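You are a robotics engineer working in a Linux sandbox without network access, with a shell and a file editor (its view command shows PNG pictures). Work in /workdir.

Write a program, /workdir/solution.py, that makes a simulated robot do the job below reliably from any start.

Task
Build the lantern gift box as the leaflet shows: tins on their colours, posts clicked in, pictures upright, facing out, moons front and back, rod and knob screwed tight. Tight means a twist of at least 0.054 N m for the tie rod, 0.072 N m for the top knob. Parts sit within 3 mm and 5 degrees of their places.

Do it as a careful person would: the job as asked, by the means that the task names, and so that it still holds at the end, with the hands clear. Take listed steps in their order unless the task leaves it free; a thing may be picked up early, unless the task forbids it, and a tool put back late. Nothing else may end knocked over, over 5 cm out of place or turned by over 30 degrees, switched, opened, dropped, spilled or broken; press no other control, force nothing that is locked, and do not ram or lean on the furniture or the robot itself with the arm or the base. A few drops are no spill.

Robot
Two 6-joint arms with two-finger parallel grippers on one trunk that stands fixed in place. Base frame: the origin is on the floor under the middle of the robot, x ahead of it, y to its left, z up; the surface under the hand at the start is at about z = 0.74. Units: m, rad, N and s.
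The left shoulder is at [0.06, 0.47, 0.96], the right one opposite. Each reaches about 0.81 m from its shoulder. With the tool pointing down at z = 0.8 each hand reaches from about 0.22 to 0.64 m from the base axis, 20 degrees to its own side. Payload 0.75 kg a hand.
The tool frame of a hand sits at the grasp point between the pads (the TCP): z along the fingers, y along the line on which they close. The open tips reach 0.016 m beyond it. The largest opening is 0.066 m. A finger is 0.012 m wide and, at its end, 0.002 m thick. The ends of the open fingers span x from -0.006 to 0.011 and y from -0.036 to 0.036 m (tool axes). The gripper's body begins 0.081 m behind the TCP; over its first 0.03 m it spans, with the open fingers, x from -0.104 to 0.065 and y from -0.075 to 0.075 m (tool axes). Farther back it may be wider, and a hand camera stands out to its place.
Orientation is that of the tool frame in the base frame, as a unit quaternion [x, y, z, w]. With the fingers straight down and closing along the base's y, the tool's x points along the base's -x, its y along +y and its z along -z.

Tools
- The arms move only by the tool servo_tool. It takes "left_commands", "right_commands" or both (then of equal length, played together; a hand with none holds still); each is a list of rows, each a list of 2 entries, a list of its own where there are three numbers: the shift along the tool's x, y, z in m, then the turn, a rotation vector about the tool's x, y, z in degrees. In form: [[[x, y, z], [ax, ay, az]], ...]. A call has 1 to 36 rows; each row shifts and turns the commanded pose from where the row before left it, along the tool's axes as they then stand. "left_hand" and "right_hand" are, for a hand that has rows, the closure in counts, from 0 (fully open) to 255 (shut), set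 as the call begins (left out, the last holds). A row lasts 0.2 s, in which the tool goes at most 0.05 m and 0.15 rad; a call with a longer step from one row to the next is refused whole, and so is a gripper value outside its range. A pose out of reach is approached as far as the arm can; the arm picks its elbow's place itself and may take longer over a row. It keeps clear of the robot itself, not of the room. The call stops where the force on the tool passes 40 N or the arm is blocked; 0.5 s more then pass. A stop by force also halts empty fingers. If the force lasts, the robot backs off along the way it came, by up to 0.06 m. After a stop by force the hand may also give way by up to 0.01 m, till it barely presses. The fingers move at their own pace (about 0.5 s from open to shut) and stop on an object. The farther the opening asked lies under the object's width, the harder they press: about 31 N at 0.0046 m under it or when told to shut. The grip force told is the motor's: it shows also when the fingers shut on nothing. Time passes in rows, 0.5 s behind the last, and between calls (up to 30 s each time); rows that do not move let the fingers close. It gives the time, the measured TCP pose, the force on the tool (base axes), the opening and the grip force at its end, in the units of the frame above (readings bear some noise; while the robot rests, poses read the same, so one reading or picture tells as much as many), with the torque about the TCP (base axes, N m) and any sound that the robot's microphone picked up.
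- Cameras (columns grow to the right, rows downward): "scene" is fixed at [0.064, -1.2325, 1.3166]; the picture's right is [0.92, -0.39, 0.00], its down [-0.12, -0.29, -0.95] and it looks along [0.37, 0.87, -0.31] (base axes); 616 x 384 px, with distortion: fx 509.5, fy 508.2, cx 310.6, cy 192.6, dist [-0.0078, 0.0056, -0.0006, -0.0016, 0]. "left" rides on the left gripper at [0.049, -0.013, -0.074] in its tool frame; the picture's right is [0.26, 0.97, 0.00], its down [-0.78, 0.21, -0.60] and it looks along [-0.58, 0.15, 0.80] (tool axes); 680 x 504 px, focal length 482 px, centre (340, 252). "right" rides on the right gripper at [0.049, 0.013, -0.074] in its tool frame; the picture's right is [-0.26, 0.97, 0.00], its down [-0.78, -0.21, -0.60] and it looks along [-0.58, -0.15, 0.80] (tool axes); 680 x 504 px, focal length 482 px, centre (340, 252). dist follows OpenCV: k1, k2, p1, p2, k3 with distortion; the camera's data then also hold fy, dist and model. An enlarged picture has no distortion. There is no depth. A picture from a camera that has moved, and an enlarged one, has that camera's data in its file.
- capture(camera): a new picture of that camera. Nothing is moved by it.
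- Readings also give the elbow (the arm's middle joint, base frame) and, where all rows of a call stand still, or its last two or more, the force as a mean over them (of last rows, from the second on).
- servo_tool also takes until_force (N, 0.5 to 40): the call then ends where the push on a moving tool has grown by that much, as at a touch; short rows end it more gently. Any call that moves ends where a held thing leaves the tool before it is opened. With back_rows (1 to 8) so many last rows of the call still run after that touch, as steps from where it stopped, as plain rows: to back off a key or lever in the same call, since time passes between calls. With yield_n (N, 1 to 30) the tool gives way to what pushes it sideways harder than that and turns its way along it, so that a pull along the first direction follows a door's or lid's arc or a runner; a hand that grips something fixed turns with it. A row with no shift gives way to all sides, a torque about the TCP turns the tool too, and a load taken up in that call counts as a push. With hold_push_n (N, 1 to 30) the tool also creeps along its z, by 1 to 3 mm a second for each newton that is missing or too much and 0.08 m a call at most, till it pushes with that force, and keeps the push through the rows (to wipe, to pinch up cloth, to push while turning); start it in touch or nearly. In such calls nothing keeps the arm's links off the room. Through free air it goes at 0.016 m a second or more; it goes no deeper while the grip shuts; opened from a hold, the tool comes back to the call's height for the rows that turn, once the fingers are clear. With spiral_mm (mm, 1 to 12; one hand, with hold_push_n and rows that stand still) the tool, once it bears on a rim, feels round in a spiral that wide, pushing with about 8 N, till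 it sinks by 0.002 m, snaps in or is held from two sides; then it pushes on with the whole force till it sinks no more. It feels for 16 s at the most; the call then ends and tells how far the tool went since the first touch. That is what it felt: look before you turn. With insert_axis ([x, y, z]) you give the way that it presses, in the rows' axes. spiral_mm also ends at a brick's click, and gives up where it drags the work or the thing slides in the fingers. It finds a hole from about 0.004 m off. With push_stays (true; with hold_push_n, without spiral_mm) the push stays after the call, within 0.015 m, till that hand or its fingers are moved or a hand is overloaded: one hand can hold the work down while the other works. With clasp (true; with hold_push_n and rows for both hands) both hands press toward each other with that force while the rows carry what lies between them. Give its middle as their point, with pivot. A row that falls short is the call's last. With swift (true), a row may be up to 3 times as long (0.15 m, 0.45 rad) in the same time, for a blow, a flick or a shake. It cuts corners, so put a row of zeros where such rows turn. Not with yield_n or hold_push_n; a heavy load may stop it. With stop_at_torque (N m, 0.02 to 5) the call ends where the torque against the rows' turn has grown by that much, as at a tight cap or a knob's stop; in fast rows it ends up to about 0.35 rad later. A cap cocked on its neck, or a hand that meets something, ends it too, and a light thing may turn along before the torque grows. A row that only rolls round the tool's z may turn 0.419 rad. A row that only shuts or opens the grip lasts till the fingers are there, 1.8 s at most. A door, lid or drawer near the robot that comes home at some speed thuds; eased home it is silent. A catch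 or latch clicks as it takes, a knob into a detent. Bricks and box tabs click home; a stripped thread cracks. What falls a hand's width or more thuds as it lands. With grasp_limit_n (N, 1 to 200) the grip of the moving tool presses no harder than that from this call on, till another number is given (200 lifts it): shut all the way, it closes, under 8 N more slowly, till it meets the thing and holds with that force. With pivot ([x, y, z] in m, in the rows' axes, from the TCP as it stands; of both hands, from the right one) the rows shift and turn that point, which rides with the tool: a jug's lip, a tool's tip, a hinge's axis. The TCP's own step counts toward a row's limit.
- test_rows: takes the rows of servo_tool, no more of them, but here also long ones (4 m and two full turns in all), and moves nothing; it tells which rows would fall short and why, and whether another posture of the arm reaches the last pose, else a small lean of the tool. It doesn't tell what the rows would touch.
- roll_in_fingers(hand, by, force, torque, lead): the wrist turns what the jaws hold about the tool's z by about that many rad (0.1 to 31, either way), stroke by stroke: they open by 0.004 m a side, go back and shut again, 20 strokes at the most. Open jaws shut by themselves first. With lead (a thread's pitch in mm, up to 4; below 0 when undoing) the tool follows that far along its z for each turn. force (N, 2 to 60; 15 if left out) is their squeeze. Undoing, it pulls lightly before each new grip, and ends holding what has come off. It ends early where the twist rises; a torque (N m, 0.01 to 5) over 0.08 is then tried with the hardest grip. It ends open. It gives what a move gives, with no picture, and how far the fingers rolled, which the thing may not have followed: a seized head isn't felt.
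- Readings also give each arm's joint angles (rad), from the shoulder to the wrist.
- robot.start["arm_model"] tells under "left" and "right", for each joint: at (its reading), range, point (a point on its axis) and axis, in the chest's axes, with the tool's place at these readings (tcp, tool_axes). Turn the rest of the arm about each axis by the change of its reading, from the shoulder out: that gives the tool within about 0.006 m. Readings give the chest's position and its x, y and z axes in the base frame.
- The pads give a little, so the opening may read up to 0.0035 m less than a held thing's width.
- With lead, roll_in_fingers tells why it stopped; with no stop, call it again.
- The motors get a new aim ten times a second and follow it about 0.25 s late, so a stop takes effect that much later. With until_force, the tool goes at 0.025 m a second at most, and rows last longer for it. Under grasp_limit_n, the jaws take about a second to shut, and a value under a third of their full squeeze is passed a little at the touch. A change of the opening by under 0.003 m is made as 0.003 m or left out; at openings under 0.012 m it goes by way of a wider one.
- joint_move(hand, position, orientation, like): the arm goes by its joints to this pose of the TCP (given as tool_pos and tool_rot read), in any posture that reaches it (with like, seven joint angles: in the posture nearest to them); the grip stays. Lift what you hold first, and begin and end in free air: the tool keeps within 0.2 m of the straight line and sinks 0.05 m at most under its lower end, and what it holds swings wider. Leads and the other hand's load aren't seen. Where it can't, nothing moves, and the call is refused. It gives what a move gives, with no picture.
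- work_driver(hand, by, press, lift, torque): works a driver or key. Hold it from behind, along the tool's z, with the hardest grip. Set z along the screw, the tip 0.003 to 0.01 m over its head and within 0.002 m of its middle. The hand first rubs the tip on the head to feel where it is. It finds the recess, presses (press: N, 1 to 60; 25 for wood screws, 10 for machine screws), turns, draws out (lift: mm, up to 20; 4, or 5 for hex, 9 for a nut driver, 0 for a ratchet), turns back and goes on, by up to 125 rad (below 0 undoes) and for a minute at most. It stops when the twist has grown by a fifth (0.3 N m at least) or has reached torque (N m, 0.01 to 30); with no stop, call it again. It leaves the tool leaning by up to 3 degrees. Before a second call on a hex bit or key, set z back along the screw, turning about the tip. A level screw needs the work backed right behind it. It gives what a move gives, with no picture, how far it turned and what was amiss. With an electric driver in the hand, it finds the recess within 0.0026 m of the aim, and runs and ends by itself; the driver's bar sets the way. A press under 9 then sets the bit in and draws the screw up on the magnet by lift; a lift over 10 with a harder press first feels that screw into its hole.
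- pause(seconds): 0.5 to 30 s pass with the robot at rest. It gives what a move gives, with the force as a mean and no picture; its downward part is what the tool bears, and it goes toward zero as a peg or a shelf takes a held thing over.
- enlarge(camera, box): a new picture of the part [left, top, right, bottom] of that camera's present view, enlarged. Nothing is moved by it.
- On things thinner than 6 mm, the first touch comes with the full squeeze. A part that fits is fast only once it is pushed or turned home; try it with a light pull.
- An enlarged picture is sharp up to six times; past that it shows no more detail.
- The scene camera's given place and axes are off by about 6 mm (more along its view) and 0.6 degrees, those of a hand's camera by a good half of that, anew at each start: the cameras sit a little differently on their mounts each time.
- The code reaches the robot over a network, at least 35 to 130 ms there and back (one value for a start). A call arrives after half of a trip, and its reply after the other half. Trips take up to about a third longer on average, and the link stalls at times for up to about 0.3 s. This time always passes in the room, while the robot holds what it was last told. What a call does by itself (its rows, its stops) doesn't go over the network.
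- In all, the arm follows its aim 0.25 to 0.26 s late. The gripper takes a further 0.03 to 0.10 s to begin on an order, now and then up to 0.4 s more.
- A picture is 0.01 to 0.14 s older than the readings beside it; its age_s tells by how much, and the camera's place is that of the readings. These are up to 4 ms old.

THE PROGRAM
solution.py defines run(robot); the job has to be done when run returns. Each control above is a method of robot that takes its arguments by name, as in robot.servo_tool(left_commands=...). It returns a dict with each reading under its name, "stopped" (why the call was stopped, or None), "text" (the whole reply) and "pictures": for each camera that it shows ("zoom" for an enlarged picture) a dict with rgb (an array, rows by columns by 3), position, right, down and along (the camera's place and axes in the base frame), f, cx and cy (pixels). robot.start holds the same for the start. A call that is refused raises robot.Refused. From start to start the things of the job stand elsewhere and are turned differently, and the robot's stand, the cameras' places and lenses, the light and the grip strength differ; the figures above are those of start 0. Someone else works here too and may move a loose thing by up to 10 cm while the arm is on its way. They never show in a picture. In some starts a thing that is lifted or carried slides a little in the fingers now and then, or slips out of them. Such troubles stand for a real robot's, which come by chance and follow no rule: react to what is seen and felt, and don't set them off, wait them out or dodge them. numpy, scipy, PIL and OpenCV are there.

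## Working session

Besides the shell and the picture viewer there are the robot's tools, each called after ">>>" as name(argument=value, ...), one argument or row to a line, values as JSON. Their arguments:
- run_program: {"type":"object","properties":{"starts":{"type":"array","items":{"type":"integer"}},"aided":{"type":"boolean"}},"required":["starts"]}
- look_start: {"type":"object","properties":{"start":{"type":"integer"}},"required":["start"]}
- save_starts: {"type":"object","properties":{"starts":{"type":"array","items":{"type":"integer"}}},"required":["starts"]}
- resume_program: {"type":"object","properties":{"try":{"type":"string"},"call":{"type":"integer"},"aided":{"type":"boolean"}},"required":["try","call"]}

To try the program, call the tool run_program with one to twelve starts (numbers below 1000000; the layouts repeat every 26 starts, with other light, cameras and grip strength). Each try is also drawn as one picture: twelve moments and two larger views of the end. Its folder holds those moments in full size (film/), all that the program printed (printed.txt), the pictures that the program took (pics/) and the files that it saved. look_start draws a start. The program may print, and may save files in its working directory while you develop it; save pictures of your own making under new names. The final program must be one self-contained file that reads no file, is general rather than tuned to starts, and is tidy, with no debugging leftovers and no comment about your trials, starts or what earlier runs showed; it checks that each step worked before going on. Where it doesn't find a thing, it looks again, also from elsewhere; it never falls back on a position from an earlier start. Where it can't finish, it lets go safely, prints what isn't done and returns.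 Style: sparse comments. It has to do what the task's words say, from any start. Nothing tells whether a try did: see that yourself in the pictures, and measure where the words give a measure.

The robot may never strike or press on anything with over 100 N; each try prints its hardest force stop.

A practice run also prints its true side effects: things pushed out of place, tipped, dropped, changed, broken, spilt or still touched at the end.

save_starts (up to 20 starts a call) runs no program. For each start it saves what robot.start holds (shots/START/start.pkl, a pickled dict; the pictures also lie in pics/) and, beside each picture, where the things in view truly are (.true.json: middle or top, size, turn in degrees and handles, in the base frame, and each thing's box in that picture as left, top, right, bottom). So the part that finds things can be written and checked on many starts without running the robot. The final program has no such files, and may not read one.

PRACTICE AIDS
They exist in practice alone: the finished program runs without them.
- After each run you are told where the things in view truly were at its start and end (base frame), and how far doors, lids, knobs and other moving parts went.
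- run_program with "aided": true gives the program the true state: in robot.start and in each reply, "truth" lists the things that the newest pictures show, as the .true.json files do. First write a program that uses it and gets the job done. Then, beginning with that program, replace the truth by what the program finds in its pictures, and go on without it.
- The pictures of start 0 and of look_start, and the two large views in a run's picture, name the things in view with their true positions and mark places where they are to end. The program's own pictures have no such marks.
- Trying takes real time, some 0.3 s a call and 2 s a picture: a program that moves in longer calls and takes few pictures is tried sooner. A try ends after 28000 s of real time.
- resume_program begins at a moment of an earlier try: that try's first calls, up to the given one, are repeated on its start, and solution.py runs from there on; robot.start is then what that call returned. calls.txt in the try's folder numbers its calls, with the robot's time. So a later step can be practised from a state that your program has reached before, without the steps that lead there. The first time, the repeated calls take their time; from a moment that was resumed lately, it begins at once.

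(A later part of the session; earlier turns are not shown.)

```bash
cd /workdir && wc -l src/*.py && cat src/b_vision.py
```

```text
   122 src/a_geom.py
   461 src/b_vision.py
   140 src/c_parts.py
   324 src/d_arm.py
   268 src/e_cell.py
   271 src/f_find.py
   582 src/g_job.py
    83 src/h_run.py
  2251 total
# ---------------------------------------------------------------- edge models

# Colour contrasts: weights on R, G, B whose sum is higher inside an edge than outside.
ANY = np.zeros(3)
RED = np.array([0.7, -0.7, 0.0])
GOLD = np.array([0.0, 0.7, -0.7])
WARM = np.array([0.7, 0.0, -0.7])
BRIGHT = np.full(3, 0.58)
DARK = -BRIGHT
# Colours by hue, its tolerance and the least saturation.
HUES = {"red": (0, 11, 0.42), "orange": (22, 10, 0.45), "gold": (44, 13, 0.42), "green": (130, 25, 0.3),
        "purple": (275, 30, 0.22), "blue": (219, 18, 0.42)}


class Shape:
    """Convex solids that hide things, and the edges and colours that show in pictures (sizes in mm)."""

    def __init__(self):
        self.solids, self.hulls, self.rows, self.lathes, self.marks = [], [], [], [], []

    def mark(self, colour, points, weight=1.0):
        """Points that show a colour or, with a negative weight, don't."""
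        self.marks.append((colour, np.array(points, float) * MM, weight))
        return self

    def solid(self, points):
        points = np.asarray(points, float) * MM
        hull = ConvexHull(points)
        self.hulls.append(hull)
        planes = np.unique(hull.equations.round(7), axis=0)
        middle = (points.min(0) + points.max(0)) / 2
        self.solids.append((planes, middle, np.linalg.norm(points - middle, axis=1).max()))
        return self

    def samples(self, P, tangent, inward, n1, n2, contrast):
        """An edge shows where just one of the faces n1 and n2 looks at the camera."""
        columns = [P * MM, unit(tangent), unit(inward), unit(n1), unit(n2), contrast]
        self.rows.append(np.hstack([np.broadcast_to(c, P.shape) for c in columns]))

    def line(self, a, b, inward, n1, n2=ANY, contrast=ANY):
        a, b = np.array(a, float), np.array(b, float)
        length = norm(b - a)
        trim = min(1.0, 0.2 * length) / length
        t = np.linspace(trim, 1 - trim, int(np.clip(length / 0.7, 4, 120)))[:, None]
        self.samples(a + t * (b - a), b - a, inward, n1, n2, contrast)

    def outline(self, corners, normal, contrast, hole=False):
        corners = np.array(corners, float)
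        for a, b in zip(corners, np.roll(corners, -1, 0)):
            inward = np.cross(normal, b - a)
            inward *= np.sign(inward @ (corners.mean(0) - a)) * (-1 if hole else 1)
            self.line(a, b, inward, normal, contrast=contrast)

    def circle(self, centre, r, contrast, hole=False, normal=EZ, rim=False):
        t = np.linspace(0, 2 * np.pi, int(np.clip(8 * r, 24, 120)), endpoint=False)
        out = np.c_[np.cos(t), np.sin(t), 0 * t]
        inward = -out - normal if rim else out if hole else -out
        self.samples(centre + r * out, np.cross(EZ, out), inward, normal, out if rim else ANY, contrast)

    def band(self, r, z0, z1):
        t = np.linspace(0, 2 * np.pi, 120, endpoint=False)
        out = np.c_[np.cos(t), np.sin(t), 0 * t]
        for z, inward in ((z0, EZ), (z1, -EZ)):
            self.samples(r * out + EZ * z, np.cross(EZ, out), inward, out, ANY, ANY)
        return self

    def box(self, lo, hi, contrast=None):
        self.solid(list(itertools.product(*zip(lo, hi))))
        if contrast is not None:
            for k, s, t in itertools.product(range(3), (0, 1), (0, 1)):
                i, j = (k + 1) % 3, (k + 2) % 3
                a, b = np.array(lo, float), np.array(hi, float)
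                a[i] = b[i] = (lo, hi)[s][i]
                a[j] = b[j] = (lo, hi)[t][j]
                n1, n2 = np.eye(3)[i] * (2 * s - 1), np.eye(3)[j] * (2 * t - 1)
                self.line(a, b, -n1 - n2, n1, n2, contrast)
        return self

    def lathe(self, profile, contrast=None):
        """A convex body of revolution about z, given as (radius, height) pairs."""
        t = np.arange(16) * np.pi / 8
        self.solid(np.vstack([np.c_[r * np.cos(t), r * np.sin(t), 0 * t + z] for r, z in profile]))
        if contrast is not None:
            self.lathes += [(np.array(a) * MM, np.array(b) * MM, contrast) for a, b in zip(profile, profile[1:])]
        return self

    def edges(self, eye):
        """Rows of point, tangent, inward direction and contrast for the edges that face the eye."""
        if len(self.rows) != 1:
            self.rows = [np.vstack(self.rows + [np.zeros((0, 18))])]
        E = self.rows[0]
        view = unit(eye - E[:, :3])
        d1, d2 = (E[:, 9:12] * view).sum(1), (E[:, 12:15] * view).sum(1)
        flat = ~E[:, 12:15].any(1)
        keep = np.where(flat, d1 > 0.12, (d1 > 0) != (d2 > 0))
        out = [np.c_[E[keep, :9], E[keep, 15:]]]
        for (r0, z0), (r1, z1), contrast in self.lathes:
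            nr, nz = unit([z1 - z0, r0 - r1])
            c = (nr * r0 + nz * (z0 - eye[2])) / (nr * np.hypot(eye[0], eye[1]) + 1e-12)
            if abs(c) < 0.98:
                length = np.hypot(r1 - r0, z1 - z0) / MM
                trim = min(1.0 / length, 0.2)
                t = np.linspace(trim, 1 - trim, int(np.clip(length / 0.7, 4, 150)))[:, None]
                for side in (-1, 1):
                    phi = np.arctan2(eye[1], eye[0]) + side * np.arccos(c)
                    radial = np.array([np.cos(phi), np.sin(phi), 0])
                    a, b = r0 * radial + z0 * EZ, r1 * radial + z1 * EZ
                    rest = np.r_[unit(b - a), -nr * radial - nz * EZ, contrast]
                    out.append(np.c_[a + t * (b - a), np.tile(rest, (len(t), 1))])
        return np.vstack(out)

    def skin(self):
        """Points all over the surface, some 8 mm apart."""
        points = []
        for hull in self.hulls:
            for a, b, c in hull.points[hull.simplices]:
                n = int(max(norm(a - b), norm(b - c), norm(c - a)) / 0.005) + 2
                u, v = (x.ravel() / (n - 1) for x in np.indices((n, n)))
                points.append((a + u[:, None] * (b - a) + v[:, None] * (c - a))[u + v < 1.001])
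        points = np.vstack(points)
        thinned = points[np.unique(points // 0.008, axis=0, return_index=True)[1]]
        return np.vstack([thinned] + [hull.points[hull.vertices] for hull in self.hulls])

    def ball(self):
        points = np.vstack([hull.points for hull in self.hulls])
        middle = (points.min(0) + points.max(0)) / 2
        return middle, np.linalg.norm(points - middle, axis=1).max()

    def gap(self, P, limit):
        """A lower bound for the distance of the points from the solids, up to a limit."""
        for planes, middle, radius in self.solids:
            near = P[((P - middle) ** 2).sum(1) < (radius + max(limit, 0)) ** 2]
            if len(near):
                limit = min(limit, (near @ planes[:, :3].T + planes[:, 3]).max(1).min())
        return limit

    def distances(self, P):
        return np.min([(P @ planes[:, :3].T + planes[:, 3]).max(1) for planes, _, _ in self.solids], 0)

    def hides(self, eye, P, margin):
        hidden = np.zeros(len(P), bool)
        D = P - eye
        length = np.linalg.norm(D, axis=1)
        D = D / length[:, None]
        for planes, middle, radius in self.solids:
            m = middle - eye
            along = np.clip(D @ m, 0, length)
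            near = np.flatnonzero((m @ m - 2 * along * (D @ m) + along ** 2 < (radius + 0.004) ** 2) & ~hidden)
            if len(near):
                slope = D[near] @ planes[:, :3].T
                slope[np.abs(slope) < 1e-9] = 1e-9
                t = (margin - planes[:, :3] @ eye - planes[:, 3]) / slope
                enter = np.where(slope < 0, t, 0.003).max(1)
                leave = np.where(slope > 0, t, np.inf).min(1)
                hidden[near] = enter < np.minimum(leave, length[near] - max(6 * margin, 0))
        return hidden


class Body:
    """A pose, relative to a parent if it has one, and what is to be seen there."""

    def __init__(self, name, shape=None, T=None, parent=None):
        self.name, self.shape, self.parent = name, shape, parent
        self.T = np.eye(4) if T is None else T

    @property
    def pose(self):
        return self.T if self.parent is None else self.parent.pose @ self.T

    @property
    def place(self):
        return self.pose[:3, 3]

    def attach(self, parent):
        pose = self.pose
        self.parent, self.T = parent, rigid(pose if parent is None else inv(parent.pose) @ pose)

    def rides_on(self, other):
        return self is other or (self.parent is not None and self.parent.rides_on(other))


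class Part(Body):
    """Something to build in. Once taken, it has a grip (the tool's pose on it) and a goal (its pose on the base)."""

    def __init__(self, name, shape, width, slot=None, rack=None):
        self.slot = None if slot is None else frame(np.array(slot) * MM)
        super().__init__(name, shape, self.slot, rack)
        self.width = width * MM
        self.grip = self.goal = self.origin = None
        self.fast, self.turned, self.drags = False, 0.0, []


class View:
    def __init__(self, picture, camera, blockers=()):
        self.camera, self.rgb, self.blockers = camera, picture["rgb"], blockers
        self.image = cv2.GaussianBlur(self.rgb.astype(np.float32), (0, 0), 0.8)
        self.f, self.centre = picture["f"], np.array([picture["cx"], picture["cy"]]) - 0.5
        self.size = np.array(self.rgb.shape[1::-1])

    def project(self, P):
        C = apply(inv(self.camera.pose), P)
        return C[..., :2] / np.maximum(C[..., 2:], 1e-4) * self.f + self.centre

    def nearness(self, P):
        """How many times larger than usual these points, and the model's flaws, show."""
        return np.clip(0.24 / np.linalg.norm(P - self.camera.place, axis=-1), 1, 4)

    def inside(self, uv, margin=4):
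        return ((uv > margin) & (uv < self.size - margin)).all(-1)

    def ray(self, uv):
        uv = np.asarray(uv, float)
        return np.concatenate([(uv - self.centre) / self.f, np.ones_like(uv[..., :1])], -1) @ self.camera.pose[:3, :3].T

    def onto(self, uv, z):
        d, eye = self.ray(uv), self.camera.place
        return eye + d * (z - eye[2]) / np.minimum(d[..., 2:], -1e-6)

    def sample(self, uv, image=None):
        uv = uv.astype(np.float32)
        return cv2.remap(self.image if image is None else image, uv[..., 0], uv[..., 1], cv2.INTER_LINEAR, borderMode=cv2.BORDER_REPLICATE)

    def tints(self):
        hue, saturation, value = cv2.cvtColor(self.image / 255, cv2.COLOR_RGB2HSV).transpose(2, 0, 1)
        tints = {name: (np.abs(wrap(hue - h, 360)) < within) & (saturation > least) & (value > 0.12)
                 for name, (h, within, least) in HUES.items()}
        tints.update(dark=value < 0.26, vivid=tints["orange"] | tints["green"] | tints["purple"])
        return {name: tint.astype(np.float32) for name, tint in tints.items()}

    def shows(self, colour, P):
        return self.sample(self.project(P)[None], self.tints[colour])[0]

    def scan(self, marks, scene, stances, places, height):
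        """How well colour marks agree with the picture for each stance moved to each place; what is hidden doesn't count."""
        rows, columns = np.mgrid[4:self.size[1]:8, 4:self.size[0]:8]
        free = self.clear(self.onto(np.c_[columns.ravel(), rows.ravel()], height), scene, margin=0.002)
        free = cv2.resize(free.reshape(rows.shape).astype(np.float32), tuple(self.size))
        free[[0, -1]] = free[:, [0, -1]] = 0
        score = np.zeros((len(stances), len(places)))
        for colour, P, weight in marks:
            vote = weight * free * cv2.GaussianBlur(2 * self.tints[colour] - 1, (0, 0), 2.5)
            for k, T in enumerate(stances):
                score[k] += self.sample(self.project(apply(T, P) + places[:, None]), vote).sum(1)
        return score / sum(abs(weight) * len(P) for _, P, weight in marks)

    def clear(self, P, scene, owner=None, margin=0.0008):
        """Which of these points lie in the picture with nothing before them."""
        free = self.inside(self.project(P))
        for body in [*self.blockers, *scene]:
            i = np.flatnonzero(free)
            if len(i) and body.shape is not None:
                back = inv(body.pose)
                free[i] = ~body.shape.hides(apply(back, self.camera.place), apply(back, P[i]),
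                                            -0.00015 if body is owner else margin)
        return free

    def edges(self, body, scene, spacing=4.0):
        """The body's visible edges: points in its own frame, outward picture normals, contrasts."""
        pose = body.pose
        E = body.shape.edges(apply(inv(pose), self.camera.place))
        P = apply(pose, E[:, :3])
        uv = self.project(P)
        tangent = unit(self.project(P + 1e-4 * E[:, 3:6] @ pose[:3, :3].T) - uv)
        normal = np.c_[-tangent[:, 1], tangent[:, 0]]
        inward = self.project(P + 1e-4 * E[:, 6:9] @ pose[:3, :3].T) - uv
        normal *= np.where((normal * inward).sum(1) > 0, -1, 1)[:, None]
        i = np.flatnonzero(self.inside(uv))
        cells = np.c_[uv[i] // spacing, np.round(normal[i] * 1.2)]
        i = i[np.unique(cells, axis=0, return_index=True)[1]] if len(i) else i
        i = i[self.clear(P[i], scene, body)]
        return E[i, :3], normal[i], E[i, 9:]

    def search(self, uv, normal, contrast, reach):
        """Offsets along the normals to the best edge within reach, and where there is one."""
        step = 0.5 if reach < 7 else 1.0
        t = np.arange(-np.ceil(reach) - 2, np.ceil(reach) + 2.01, step)
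        line = uv[:, None] + t[None, :, None] * normal[:, None]
        side = normal[:, None, ::-1] * [-1, 1]
        profile = sum(self.sample(line + s * side) for s in (-1.6, 0, 1.6)) / 3
        k = int(1 / step)
        change, t = profile[:, :-2 * k] - profile[:, 2 * k:], t[k:-k]
        g = np.where(contrast.any(1)[:, None], (change * contrast[:, None]).sum(2), np.linalg.norm(change, axis=2))
        peak = (g[:, 1:-1] >= g[:, :-2]) & (g[:, 1:-1] > g[:, 2:]) & (g[:, 1:-1] > 4.0)
        score = np.where(peak, np.sqrt(np.abs(g[:, 1:-1])) * np.exp(-0.5 * (t[1:-1] / reach) ** 2), 0)
        best, i = score.argmax(1) + 1, np.arange(len(uv))
        a, b, c = g[i, best - 1], g[i, best], g[i, best + 1]
        return t[best] + 0.5 * step * (a - c) / np.minimum(a - 2 * b + c, -1e-6), peak.any(1)

    def rate(self, bodies, scene, moves, blur):
        """How well the bodies' edges lie on the picture's after each of these moves in the room."""
        rows = [(apply(b.pose, P), n, c) for b in bodies for P, n, c in [self.edges(b, scene, 4.0)]]
        P, normal, contrast = (np.vstack(x)[::1 + sum(len(r[0]) for r in rows) // 400] for x in zip(*rows))
        if not len(P):
            return np.zeros(len(moves))
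        uv = self.project(P @ moves[:, :3, :3].transpose(0, 2, 1) + moves[:, None, :3, 3])
        soft = cv2.GaussianBlur(self.image, (0, 0), blur)
        change = self.sample(uv - 1.3 * blur * normal, soft) - self.sample(uv + 1.3 * blur * normal, soft)
        g = np.where(contrast.any(1), np.maximum((change * contrast).sum(2), 0), 0.5 * np.linalg.norm(change, axis=2))
        return (g / (g + 20)) @ balance(normal)

    def slide(self, bodies, scene, reach, rolls=(0.0,)):
        """The shift (px) and roll about the picture's middle that lay the bodies' edges best on the picture."""
        rows = [(self.project(apply(b.pose, P)), n, c) for b in bodies for P, n, c in [self.edges(b, scene, 6.0)]]
        uv, normal, contrast = (np.vstack(x) for x in zip(*rows))
        if len(uv) < 6:
            return np.zeros(2), 0.0
        k = max(2, int(np.ceil(reach / 24)))
        small = cv2.GaussianBlur(cv2.resize(self.image, None, fx=1 / k, fy=1 / k, interpolation=cv2.INTER_AREA), (0, 0), 0.9)
        r = int(np.ceil(reach / k))
        pad = r + 40
        gx, gy = (np.pad(cv2.Sobel(small, -1, *d) / 4, ((pad, pad), (pad, pad), (0, 0))) for d in ((1, 0), (0, 1)))
        pick = np.linspace(0, len(uv) - 1, min(len(uv), 350)).astype(int)
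        offsets = np.arange(-r, r + 1)
        nearness = np.exp(-0.15 * (offsets[:, None] ** 2 + offsets ** 2) / r ** 2)
        best = (-np.inf, np.zeros(2), 0.0)
        for roll in rolls:
            turn = rot(EZ * roll)[:2, :2]
            at = np.round(((uv[pick] - self.centre) @ turn.T + self.centre + 0.5) / k - 0.5).astype(int) + pad
            total = np.zeros_like(nearness)
            for (x, y), n, c in zip(at, normal[pick] @ turn.T, contrast[pick]):
                window = np.s_[y - r:y + r + 1, x - r:x + r + 1]
                change = -n[0] * gx[window] - n[1] * gy[window]
                if change.shape[:2] == total.shape:
                    g = np.maximum(change @ c, 0) if c.any() else 0.5 * np.linalg.norm(change, axis=2)
                    total += g / (g + 10)
            total *= nearness
            y, x = np.unravel_index(total.argmax(), total.shape)
            if total[y, x] > best[0]:
                best = (total[y, x], np.array([x - r, y - r], float) * k, roll)
        return best[1:]


class Loose:
    """How far a body may be off (mm and degrees along the axes of a pivot frame that rides on it)."""

    def __init__(self, body, shift, turn, pivot=None):
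        self.body = body
        self.sigma = spread(shift, turn)
        self.pivot = np.eye(4) if pivot is None else pivot
        self.start = body.T @ self.pivot

    @property
    def offset(self):
        return untwist(inv(self.start) @ self.body.T @ self.pivot)

    def undo(self):
        self.body.T = rigid(self.start @ inv(self.pivot))

    def guesses(self, views, targets, scene, shift, turn, steps=6, count=1):
        """The body's poses, of a grid around the present one, that suit the pictures best and lie well apart."""
        reach = spread(shift, turn)
        grid = np.array(list(itertools.product(*(np.linspace(-1, 1, 2 * steps + 1) if r else [0.0] for r in reach))))
        moves = np.tile(np.eye(4), (len(grid), 1, 1))
        moves[:, :3, 3] = (grid * reach)[:, :3]
        moves[:, :3, :3] = Rotation.from_rotvec((grid * reach)[:, 3:]).as_matrix()
        pivot = self.body.pose @ self.pivot
        score, poses = 1e-9, []
        for view in views:
            blur = np.clip(0.45 * reach[:3].max() / steps * view.f / norm(view.camera.place - pivot[:3, 3]), 1.2, 8)
            score = score + view.rate(targets, scene, pivot @ moves @ inv(pivot), blur)
        score = score * (1 - 0.08 * np.linalg.norm(grid, axis=1))
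        for _ in range(count):
            poses.append(rigid(self.body.T @ self.pivot @ moves[score.argmax()] @ inv(self.pivot)))
            score[np.abs(grid - grid[score.argmax()]).max(1) < 2.5 / steps] = 0
        return poses

    def hunt(self, *arguments):
        self.body.T, = self.guesses(*arguments)


def balance(normal):
    """Weights by which a few edge points of one direction count nearly as much as many of another."""
    direction = np.round(np.arctan2(*normal.T) / (np.pi / 4)).astype(int) % 8
    return 1 / (np.bincount(direction)[direction] + 8)


def best_fit(views, targets, loose, scene, starts, reaches=(8, 5, 3, 2), strict=0.35):
    """Fits the first of the loose bodies from each of these poses and keeps the best; the first pose has the benefit of doubt."""
    fits = []
    for n, T in enumerate(starts):
        loose[0].start = T @ loose[0].pivot
        for x in loose:
            x.undo()
        fit = Fit(views, targets, loose, scene, reaches)
        fits.append((fit.worth(strict) + 0.15 * (n == 0), fit, [x.body.T for x in loose], fit.support()[1]))
    _, fit, poses, _ = max(fits, key=lambda fit: fit[0])
    for x, T in zip(loose, poses):
        x.body.T = T
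    fit.fits = [(round(f[0], 1), round(f[3], 2)) for f in fits]  #dbg
    return fit


class Fit:
    """Moves the loose bodies and cameras till the targets' edges lie on those in the views."""

    def __init__(self, views, targets, loose, scene, reaches=(8, 5, 3, 2)):
        self.loose, self.matches = loose, []
        weight = np.concatenate([1 / x.sigma for x in loose])
        self.information = np.diag(weight ** 2)
        for n, reach in enumerate(reaches):
            if n < 2 or n == len(reaches) - 1:
                found = [(v, b) + v.edges(b, scene) for v in views for b in targets]
            self.matches = []
            for view, body, P, normal, contrast in found:
                if len(P):
                    points = apply(body.pose, P)
                    uv, scale = view.project(points), view.nearness(points)
                    offset, ok = view.search(uv, normal * scale[:, None], contrast, reach)
                    goal = uv + (np.where(ok, offset, 1e4) * scale)[:, None] * normal
                    self.matches.append((view, body, P, normal, goal, scale))
            for share in (0.6, 0.35, 0.22, 0.18):
                self.improve(weight, reach * share)

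    def improve(self, weight, slack):
        H = np.diag(weight ** 2)
        g = -weight ** 2 * np.concatenate([x.offset for x in self.loose])
        for view, body, P, normal, goal, scale in self.matches:
            P = apply(body.pose, P)
            miss = ((goal - view.project(P)) * normal).sum(1)
            J = self.slope(view, body, P, normal)
            w = 1 / (1 + (miss / (slack * scale)) ** 2) ** 2 / (scale * max(1.0, 2 * slack)) ** 2
            H += J.T @ (J * w[:, None])
            g += J.T @ (w * miss)
        self.information = H
        for x, step in zip(self.loose, np.linalg.solve(H, g).reshape(-1, 6)):
            x.body.T = rigid(x.body.T @ x.pivot @ twist(step) @ inv(x.pivot))

    def slope(self, view, body, P, normal):
        camera = view.camera.pose
        C = apply(inv(camera), P)
        d = np.c_[normal, -(normal * C[:, :2]).sum(1) / C[:, 2]] * view.f / C[:, 2:]
        d, columns = d @ camera[:3, :3].T, []
        for x in self.loose:
            sign = body.rides_on(x.body) - view.camera.rides_on(x.body)
            T = x.body.pose @ x.pivot
            columns.append(sign * np.c_[d @ T[:3, :3], np.cross(P - T[:3, 3], d) @ T[:3, :3]])
        return np.hstack(columns)

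    def hits(self, bodies=None, view=None):
        """For each body in each view, which of its edge points were found in place, and their normals."""
        return [(np.abs(((goal - v.project(apply(b.pose, P))) * normal).sum(1)) < 0.9 * scale, normal)
                for v, b, P, normal, goal, scale in self.matches if (bodies is None or b in bodies) and view in (None, v)]

    def support(self, bodies=None, view=None):
        """How many edge points were found in place, and their share of those expected."""
        hits = np.concatenate([[]] + [hit for hit, _ in self.hits(bodies, view)])
        return int(hits.sum()), hits.sum() / max(len(hits), 1)

    def worth(self, strict):
        return sum(np.where(hit, 1, -strict) @ balance(normal) for hit, normal in self.hits())

    def covariance(self, body):
        i = 6 * [x.body for x in self.loose].index(body)
        return np.linalg.inv(self.information)[i:i + 6, i:i + 6]

    def undo(self):
        for x in self.loose:
            x.undo()
```

```bash
cd /workdir && cat src/e_cell.py
```

```text
# ---------------------------------------------------------------- moving about and looking

class Cell:
    """Both arms and the things around them."""

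    def __init__(self, robot):
        self.left, self.right = self.arms = Arm(robot, "left"), Arm(robot, "right")
        self.left.mate, self.right.mate = self.right, self.left
        self.calibration = Calibration(self.arms)
        self.room = Body("room", room_shape())
        self.things = []
        self.dice, self.stray = np.random.default_rng(0), 0.0

    @property
    def scene(self):
        return [self.room] + self.things + self.left.bodies + self.right.bodies

    def gap(self, arm, q, ignore=(), opening=None, limit=0.03, load=True, ghosts=()):
        """How near the arm, at these joint angles, and its load come to anything else."""
        T, points, axes = arm.chain.walk(q)
        hand = arm.hand.shape if opening is None else hand_shape(round(opening / MM))
        clouds = [apply(T, hand.skin), apply(T @ arm.camera.T, arm.camera.shape.skin)]
        if load and arm.load is not None:
            clouds.append(apply(T @ arm.load.T, arm.load.shape.skin))
        clouds += [apply(pose, link.shape.skin[::3]) for pose, link in zip(arm.link_poses(points, axes), arm.links)]
        others = [b for b in [*self.things, self.room, *arm.mate.bodies, *ghosts] if b is not arm.load and b not in ignore]
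        poses = [b.pose for b in others]
        middles = np.array([apply(pose, b.shape.ball[0]) for b, pose in zip(others, poses)])
        radii = np.array([b.shape.ball[1] for b in others])
        for P in clouds:
            lo, hi = P.min(0), P.max(0)
            limit = min(limit, lo[2] - TABLE)
            apart = np.linalg.norm(np.maximum(0, np.maximum(lo - middles, middles - hi)), axis=1) - radii
            for i in np.flatnonzero(apart < limit + 0.02):
                more = 0.015 if others[i] in arm.mate.bodies or others[i] in ghosts else 0.0
                limit = others[i].shape.gap(apply(inv(poses[i]), P), limit + more) - more
        return limit

    def route(self, arm, goal, margin=0.022):
        """A joint path to the goal that keeps clear of everything."""
        start = arm.q
        ends = [(arm.chain.pose(q)[:3, 3], self.gap(arm, q)) for q in (start, goal)]
        if min(self.gap(arm, goal, self.things), 0.01) < min(self.gap(arm, goal, self.things + arm.mate.bodies), 0.01):
            return None

        def leg(a, b):
            n = int(np.abs((b - a) * [0.6, 0.6, 0.5, 0.3, 0.3, 0.14]).sum() / 0.03) + 1
            return [a + (b - a) * (k + 1) / n for k in range(n)]

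        @functools.lru_cache(None)
        def free(a, b):
            path = leg(np.array(a), np.array(b))
            for q in path[1::2] + path[::2]:
                p = arm.chain.pose(q)[:3, 3]
                need = min([margin] + [gap - 0.3 * abs(gap) - 0.001 + 0.15 * norm(p - end) for end, gap in ends])
                if self.gap(arm, q, limit=margin + 1e-6) < need:
                    return False
            return True

        def raised(q, height, aside=(0, 0, 0)):
            T = shifted(arm.chain.pose(q), EZ * height + aside)
            inward = unit((arm.chain.shoulder - T[:3, 3]) * [1, 1, 0])
            upright = frame(T[:3, 3], swing(T[:3, 2], -EZ) @ T[:3, :3])
            for back, righted in itertools.product(np.arange(0, 0.2, 0.01), (0, 0.5, 1) if arm.chain.stretch(T) < 0.9 else (0,)):
                found = arm.chain.solve(shifted(blend(T, upright, righted), inward * back), q[5])
                if found is not None:
                    return found
            return q

        def ways():
            yield []
            heights = (0, 0.05, 0.1, 0.16, 0.23)
            for a, b in sorted(itertools.product(heights, heights), key=sum)[1:]:
                yield [raised(q, h) for q, h in ((start, a), (goal, b)) if h]
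            for n in range(240):
                (a, b, c), asides = self.dice.choice(heights, 3), self.dice.normal(0, 0.09, (3, 3)) * [1, 1, 0]
                middle = raised(start + self.dice.uniform() * (goal - start), c, asides[2])
                yield [raised(start, a, asides[0] * a * n / 30), middle, raised(goal, b, asides[1] * b * n / 30)]

        for vias in ways():
            stops = [start] + vias + [goal]
            if all(free(tuple(a), tuple(b)) for a, b in zip(stops, stops[1:])):
                return list(zip(stops, stops[1:]))
        return None

    def back_off(self, arm):
        """Lifts the hand, and what it holds, straight up till it is clear."""
        path = [arm.q]
        while len(path) < 22 and self.gap(arm, path[-1], arm.mate.bodies) < 0.011:
            q = arm.chain.solve(shifted(arm.pose, EZ * 0.01 * len(path)), arm.q[5], 0.99)
            if q is None:
                break
            path.append(q)
        if len(path) > 1:
            arm.follow(path[1:], still=2)

    def rest(self, arm):
        goal = arm.solve(frame((0.3, 0.4 * arm.sign, 1.08), aim(-0.2 * arm.sign)), np.zeros(6))
        if np.abs(goal - arm.q).max() > 0.08:
            self.travel(arm, goal, 0, False)

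    def travel(self, arm, goal, still=3, make_way=True):
        if goal is arm.q:
            return
        legs, path = self.route(arm, goal), []
        if legs is None and make_way:
            self.rest(arm.mate)
            legs = self.route(arm, goal)
        if legs is None:
            raise Trouble(f"no free way for the {arm.side} arm")
        for a, b in legs:
            poses = [arm.chain.pose(a + (b - a) * s) for s in np.linspace(0, 1, 7)]
            n = int(6 * max(np.linalg.norm(untwist(inv(A) @ B).reshape(2, 3) / [[0.04], [0.125]], axis=1).max()
                            for A, B in zip(poses, poses[1:]))) + 1
            path += [a + (b - a) * (k + 1) / n for k in range(n)] + [b]
        if arm.follow(path, still=still):
            raise Trouble(f"the {arm.side} arm met something on its way")

    def viewpoint(self, arm, points, azimuths, distances=(0.27,), tilts=(10, 0, 25, 40), hidden=(), ghosts=(), stay=False):
        """Joint angles from which the arm's camera sees most of the points, for the first azimuths that serve."""
        points = np.reshape(points, (-1, 3))
        hand = Body("hand", arm.hand.shape)
        lens = View({"rgb": np.zeros((504, 680, 3), np.uint8), "f": 482.0, "cx": 340.0, "cy": 252.0}, Body("lens", None, arm.camera.T, hand))
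        blockers = [b for b in [hand, self.room, *self.things, *arm.mate.bodies] if b not in hidden and b is not arm.load]
        options = [(0.0, arm.q)] if stay and norm(arm.camera.place - points.mean(0)) < max(distances) else []
        for (i, azimuth), (j, distance), (k, tilt) in itertools.product(*map(enumerate, (azimuths, distances, tilts))):
            R = aim((azimuth + self.stray) * DEG, tilt * DEG)
            q = arm.chain.solve(frame(points.mean(0) - R @ apply(arm.camera.T, EZ * distance), R), 0.0, 0.97)
            if q is not None:
                options.append((0.05 + 0.15 * i / len(azimuths) + 0.04 * j + 0.01 * k, q))
        best = (-np.inf, None)
        for cost, q in sorted(options, key=lambda o: o[0]):
            if 1 - cost > best[0]:
                hand.T = arm.chain.pose(q)
                score = (lens.clear(points, blockers, margin=0.002) & lens.inside(lens.project(points), 35)).mean() - cost
                if score > best[0] and self.gap(arm, q, ghosts=ghosts) >= 0.022:
                    best = (score, q)
        if best[1] is None:
            raise NoView(f"the {arm.side} hand finds no place to look from")
        note("   viewpoint", round(best[0], 2), best[1] is arm.q, (arm.chain.pose(best[1]) @ arm.camera.T)[:3, 2:].T)  #dbg
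        return best[1]

    def candidates(self, views, body, scene, stances, region, step, count=3):
        """The poses within a region where the pictures' colours suit the body, and what stands in it, best."""
        parts = [part for part in self.family(body) if part is not body] + [body]
        marks = [(colour, apply(inv(body.pose) @ part.pose, P), weight) for part in parts for colour, P, weight in part.shape.marks]
        if not marks:
            return
        (x0, x1), (y0, y1) = region
        places = np.array(list(itertools.product(np.arange(x0, x1, step), np.arange(y0, y1, step), [0.0])))
        others = [other for other in scene if other not in parts]
        score = sum(view.scan(marks, others, stances, places, TABLE + 0.03) for view in views) / len(views)
        for other in others:
            if other in self.things:
                score[:, other.shape.distances(apply(inv(other.pose), places + EZ * (TABLE + 0.02))) < 0.4 * body.shape.ball[1]] = -1
        for _ in range(count):
            k, i = np.unravel_index(score.argmax(), score.shape)
            note("   candidate", body.name, round(score[k, i], 2), places[i] + stances[k][:3, 3], round(yaw_of(stances[k]) / DEG))  #dbg
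            if score[k, i] < 0.15:
                return
            yield shifted(stances[k], places[i])
            score[:, np.linalg.norm(places - places[i], axis=1) < 3 * step] = -1

    def align(self, view, body, targets, scene, reach):
        """Turns a body about the camera so that the targets' edges lie roughly on the picture's."""
        rolls = np.arange(-6, 7, 1.5) * DEG if reach > 45 else (0.0,)
        shift, roll = view.slide(targets, scene, reach, rolls)
        turn = rot(np.array([-shift[1], shift[0], 0]) / view.f) @ rot(EZ * roll)
        camera = view.camera.pose
        body.T = rigid(body.T @ inv(body.pose) @ camera @ frame(R=turn) @ inv(camera) @ body.pose)

    def sight(self, arm, view, body, targets, reach=15, least=0.5, hidden=()):
        """Measures a landmark from the camera and hands that to the calibration."""
        before, scene = body.T.copy(), [other for other in self.scene if other not in hidden]
        self.align(view, body, targets, scene, reach)
        loose = Loose(body, 20, 5, inv(body.pose) @ arm.camera.pose)
        fit = Fit([view], targets, [loose], scene, (12, 8, 5, 3, 2))
        hits, share = fit.support()
        good = hits > 60 and share > least
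        note("   sight", arm.side, body.name, hits, round(share, 2), untwist(inv(before) @ body.T) / spread(1, 1))  #dbg
        snap(view, targets, scene, "sight")  #dbg
        moved = norm(body.place - before[:3, 3]) > (np.inf, 0.03, 0.008)[min(self.calibration.count(arm, body), 2)]
        if good and not moved:
            self.calibration.add(arm, body, fit.covariance(body))
        body.T = before
        if good and moved:
            raise Missing(body)
        return good

    def measure_mount(self, arm, views):
        """Finds the camera's place on the hand from where the open fingers show."""
        before, starts = arm.camera.T, []
        for depth in np.arange(-0.012, 0.013, 0.004):
            arm.camera.T = arm.mount @ frame(EZ * depth)
            shift = np.median([view.slide([arm.hand], [], 60)[0] for view in views], 0)
            starts.append(arm.camera.T @ frame(np.r_[-shift / views[0].f * (0.1 - depth), 0]))
        loose = Loose(arm.camera, (3.5, 3.5, 5), 0.35)
        fit = best_fit(views, [arm.hand], [loose], [], starts, (8, 5, 3, 2, 1.5), 3)
        note("   mount", arm.side, untwist(inv(arm.mount) @ arm.camera.T) / spread(1, 1), fit.support(), fit.fits)  #dbg
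        if fit.support()[1] > 0.8:
            self.calibration.mounts[arm] = arm.camera.T.copy(), fit.covariance(arm.camera) + np.diag(spread(0.3, 0.1) ** 2)
        else:
            arm.camera.T = before

    def look(self, arm, points, azimuths, distances, tilts=(10, 0, 25, 40), hidden=(), keep=False):
        self.travel(arm, self.viewpoint(arm, points, azimuths, distances, tilts, hidden), still=4)
        return arm.capture(keep)

    def choose(self, arm, part, options, opening, lift, release=None, good=0.007):
        """Of the options (cost, tool pose on the part, place for the part), the cheapest that the arm reaches with room to spare."""
        known = {}

        def check(T, height, opening, ignore=()):
            key = T.tobytes()
            if key not in known:
                poses = [arm.chain.solve(shifted(T, EZ * h), 0.0, 0.98) for h in (0, height)]
                known[key] = None
                if all(q is not None for q in poses):
                    strain = 8 * abs(poses[0][3]) + 5 * abs(poses[0][5]) + 500 * max(0, arm.chain.stretch(shifted(T, EZ * height)) - 0.95)
                    known[key] = strain, functools.cache(lambda: min(self.gap(arm, q, [*ignore, *arm.mate.bodies], opening, good, load=False)
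                                                                     for q in (poses[0], (3 * poses[0] + poses[1]) / 4)))
            return known[key]

        ranked = []
        for cost, G, place in options:
            pick = check(part.pose @ G, lift[0], opening)
            put = pick and (place is None and (0.0, lambda: good) or check(place @ G, lift[1], release or opening, (part,)))
            if put:
                ranked.append((cost + pick[0] + put[0], pick[1], put[1], G, place))
        best = (np.inf, None)
        for cost, pick, put, G, place in sorted(ranked, key=lambda o: o[0]):
            if cost >= best[0]:
                break
            if cost + 10000 * (good - pick()) < best[0]:
                room = min(pick(), put())
                if room > 0.001 and cost + 10000 * (good - room) < best[0]:
                    best = (cost + 10000 * (good - room), (G, place))
                    chosen = (round(cost), round(room / MM, 1), len(ranked))  #dbg
        if best[1] is None:
            raise Trouble(f"no way to take the {part.name}")
        note("   choose", part.name, chosen, "pick z", (part.pose @ best[1][0])[:3, 2], "at", best[1][0][:3, 3] / MM)  #dbg
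        return best[1]

    def family(self, body, but=()):
        return [other for other in self.things if other.rides_on(body) and other.name not in but]

    def watch(self, arm, part):
        """Fits a held part and the box to both hands' pictures, also on the guess that either has slid."""
        views, base, scene = [arm.mate.capture(), arm.capture()], self.base, self.scene
        self.calibration.forget(base)
        base.T = level(*base.place, yaw_of(base.T))
        box, before = self.family(base, ("tin", "panel")), (part.T, base.T)
        in_hand = Loose(part, (4, 0.8, 4), (1.2, 4, 0.8), inv(part.T) @ frame(EZ * 0.008))
        on_table = [Loose(base, (3, 3, 1), (0.2, 0.2, 2)), Loose(arm.mate.hand, 1, 0.2)]
        best_fit(views, box, on_table, scene, [base.T] + on_table[0].guesses(views, box, scene, (14, 14, 0), (0, 0, 7), 7))
        starts = [part.T] + in_hand.guesses(views, [part], scene, (7, 0, 7), (0, 6, 0), 6, 2)
        part.T = shifted(part.T, arm.pose[2, :3] * -0.008)
        starts += in_hand.guesses(views, [part], scene, (16, 0, 16), (0, 20, 0), 10, 3)
        fits = best_fit(views, [part], [in_hand], scene, starts).fits
        fit = Fit(views, [part] + box, [in_hand] + on_table, scene, (5, 3, 2))
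        hits, share = fit.support(box)
        self.stats = [fit.support([part], v) for v in views], fit.support([part]), fit.support(box), fits  #dbg
        note("   watch", part.name, [fit.support(b, v) for b in ([part], box) for v in views], fits, untwist(before[0] @ inv(part.T)) / spread(1, 1), untwist(inv(before[1]) @ self.base.T) / spread(1, 1))  #dbg
        for view in views: snap(view, [part] + box, self.scene, "watch")  #dbg
        arm.mate.update()
        if share < 0.3:
            part.T, base.T = before
            raise Missing(base)
```

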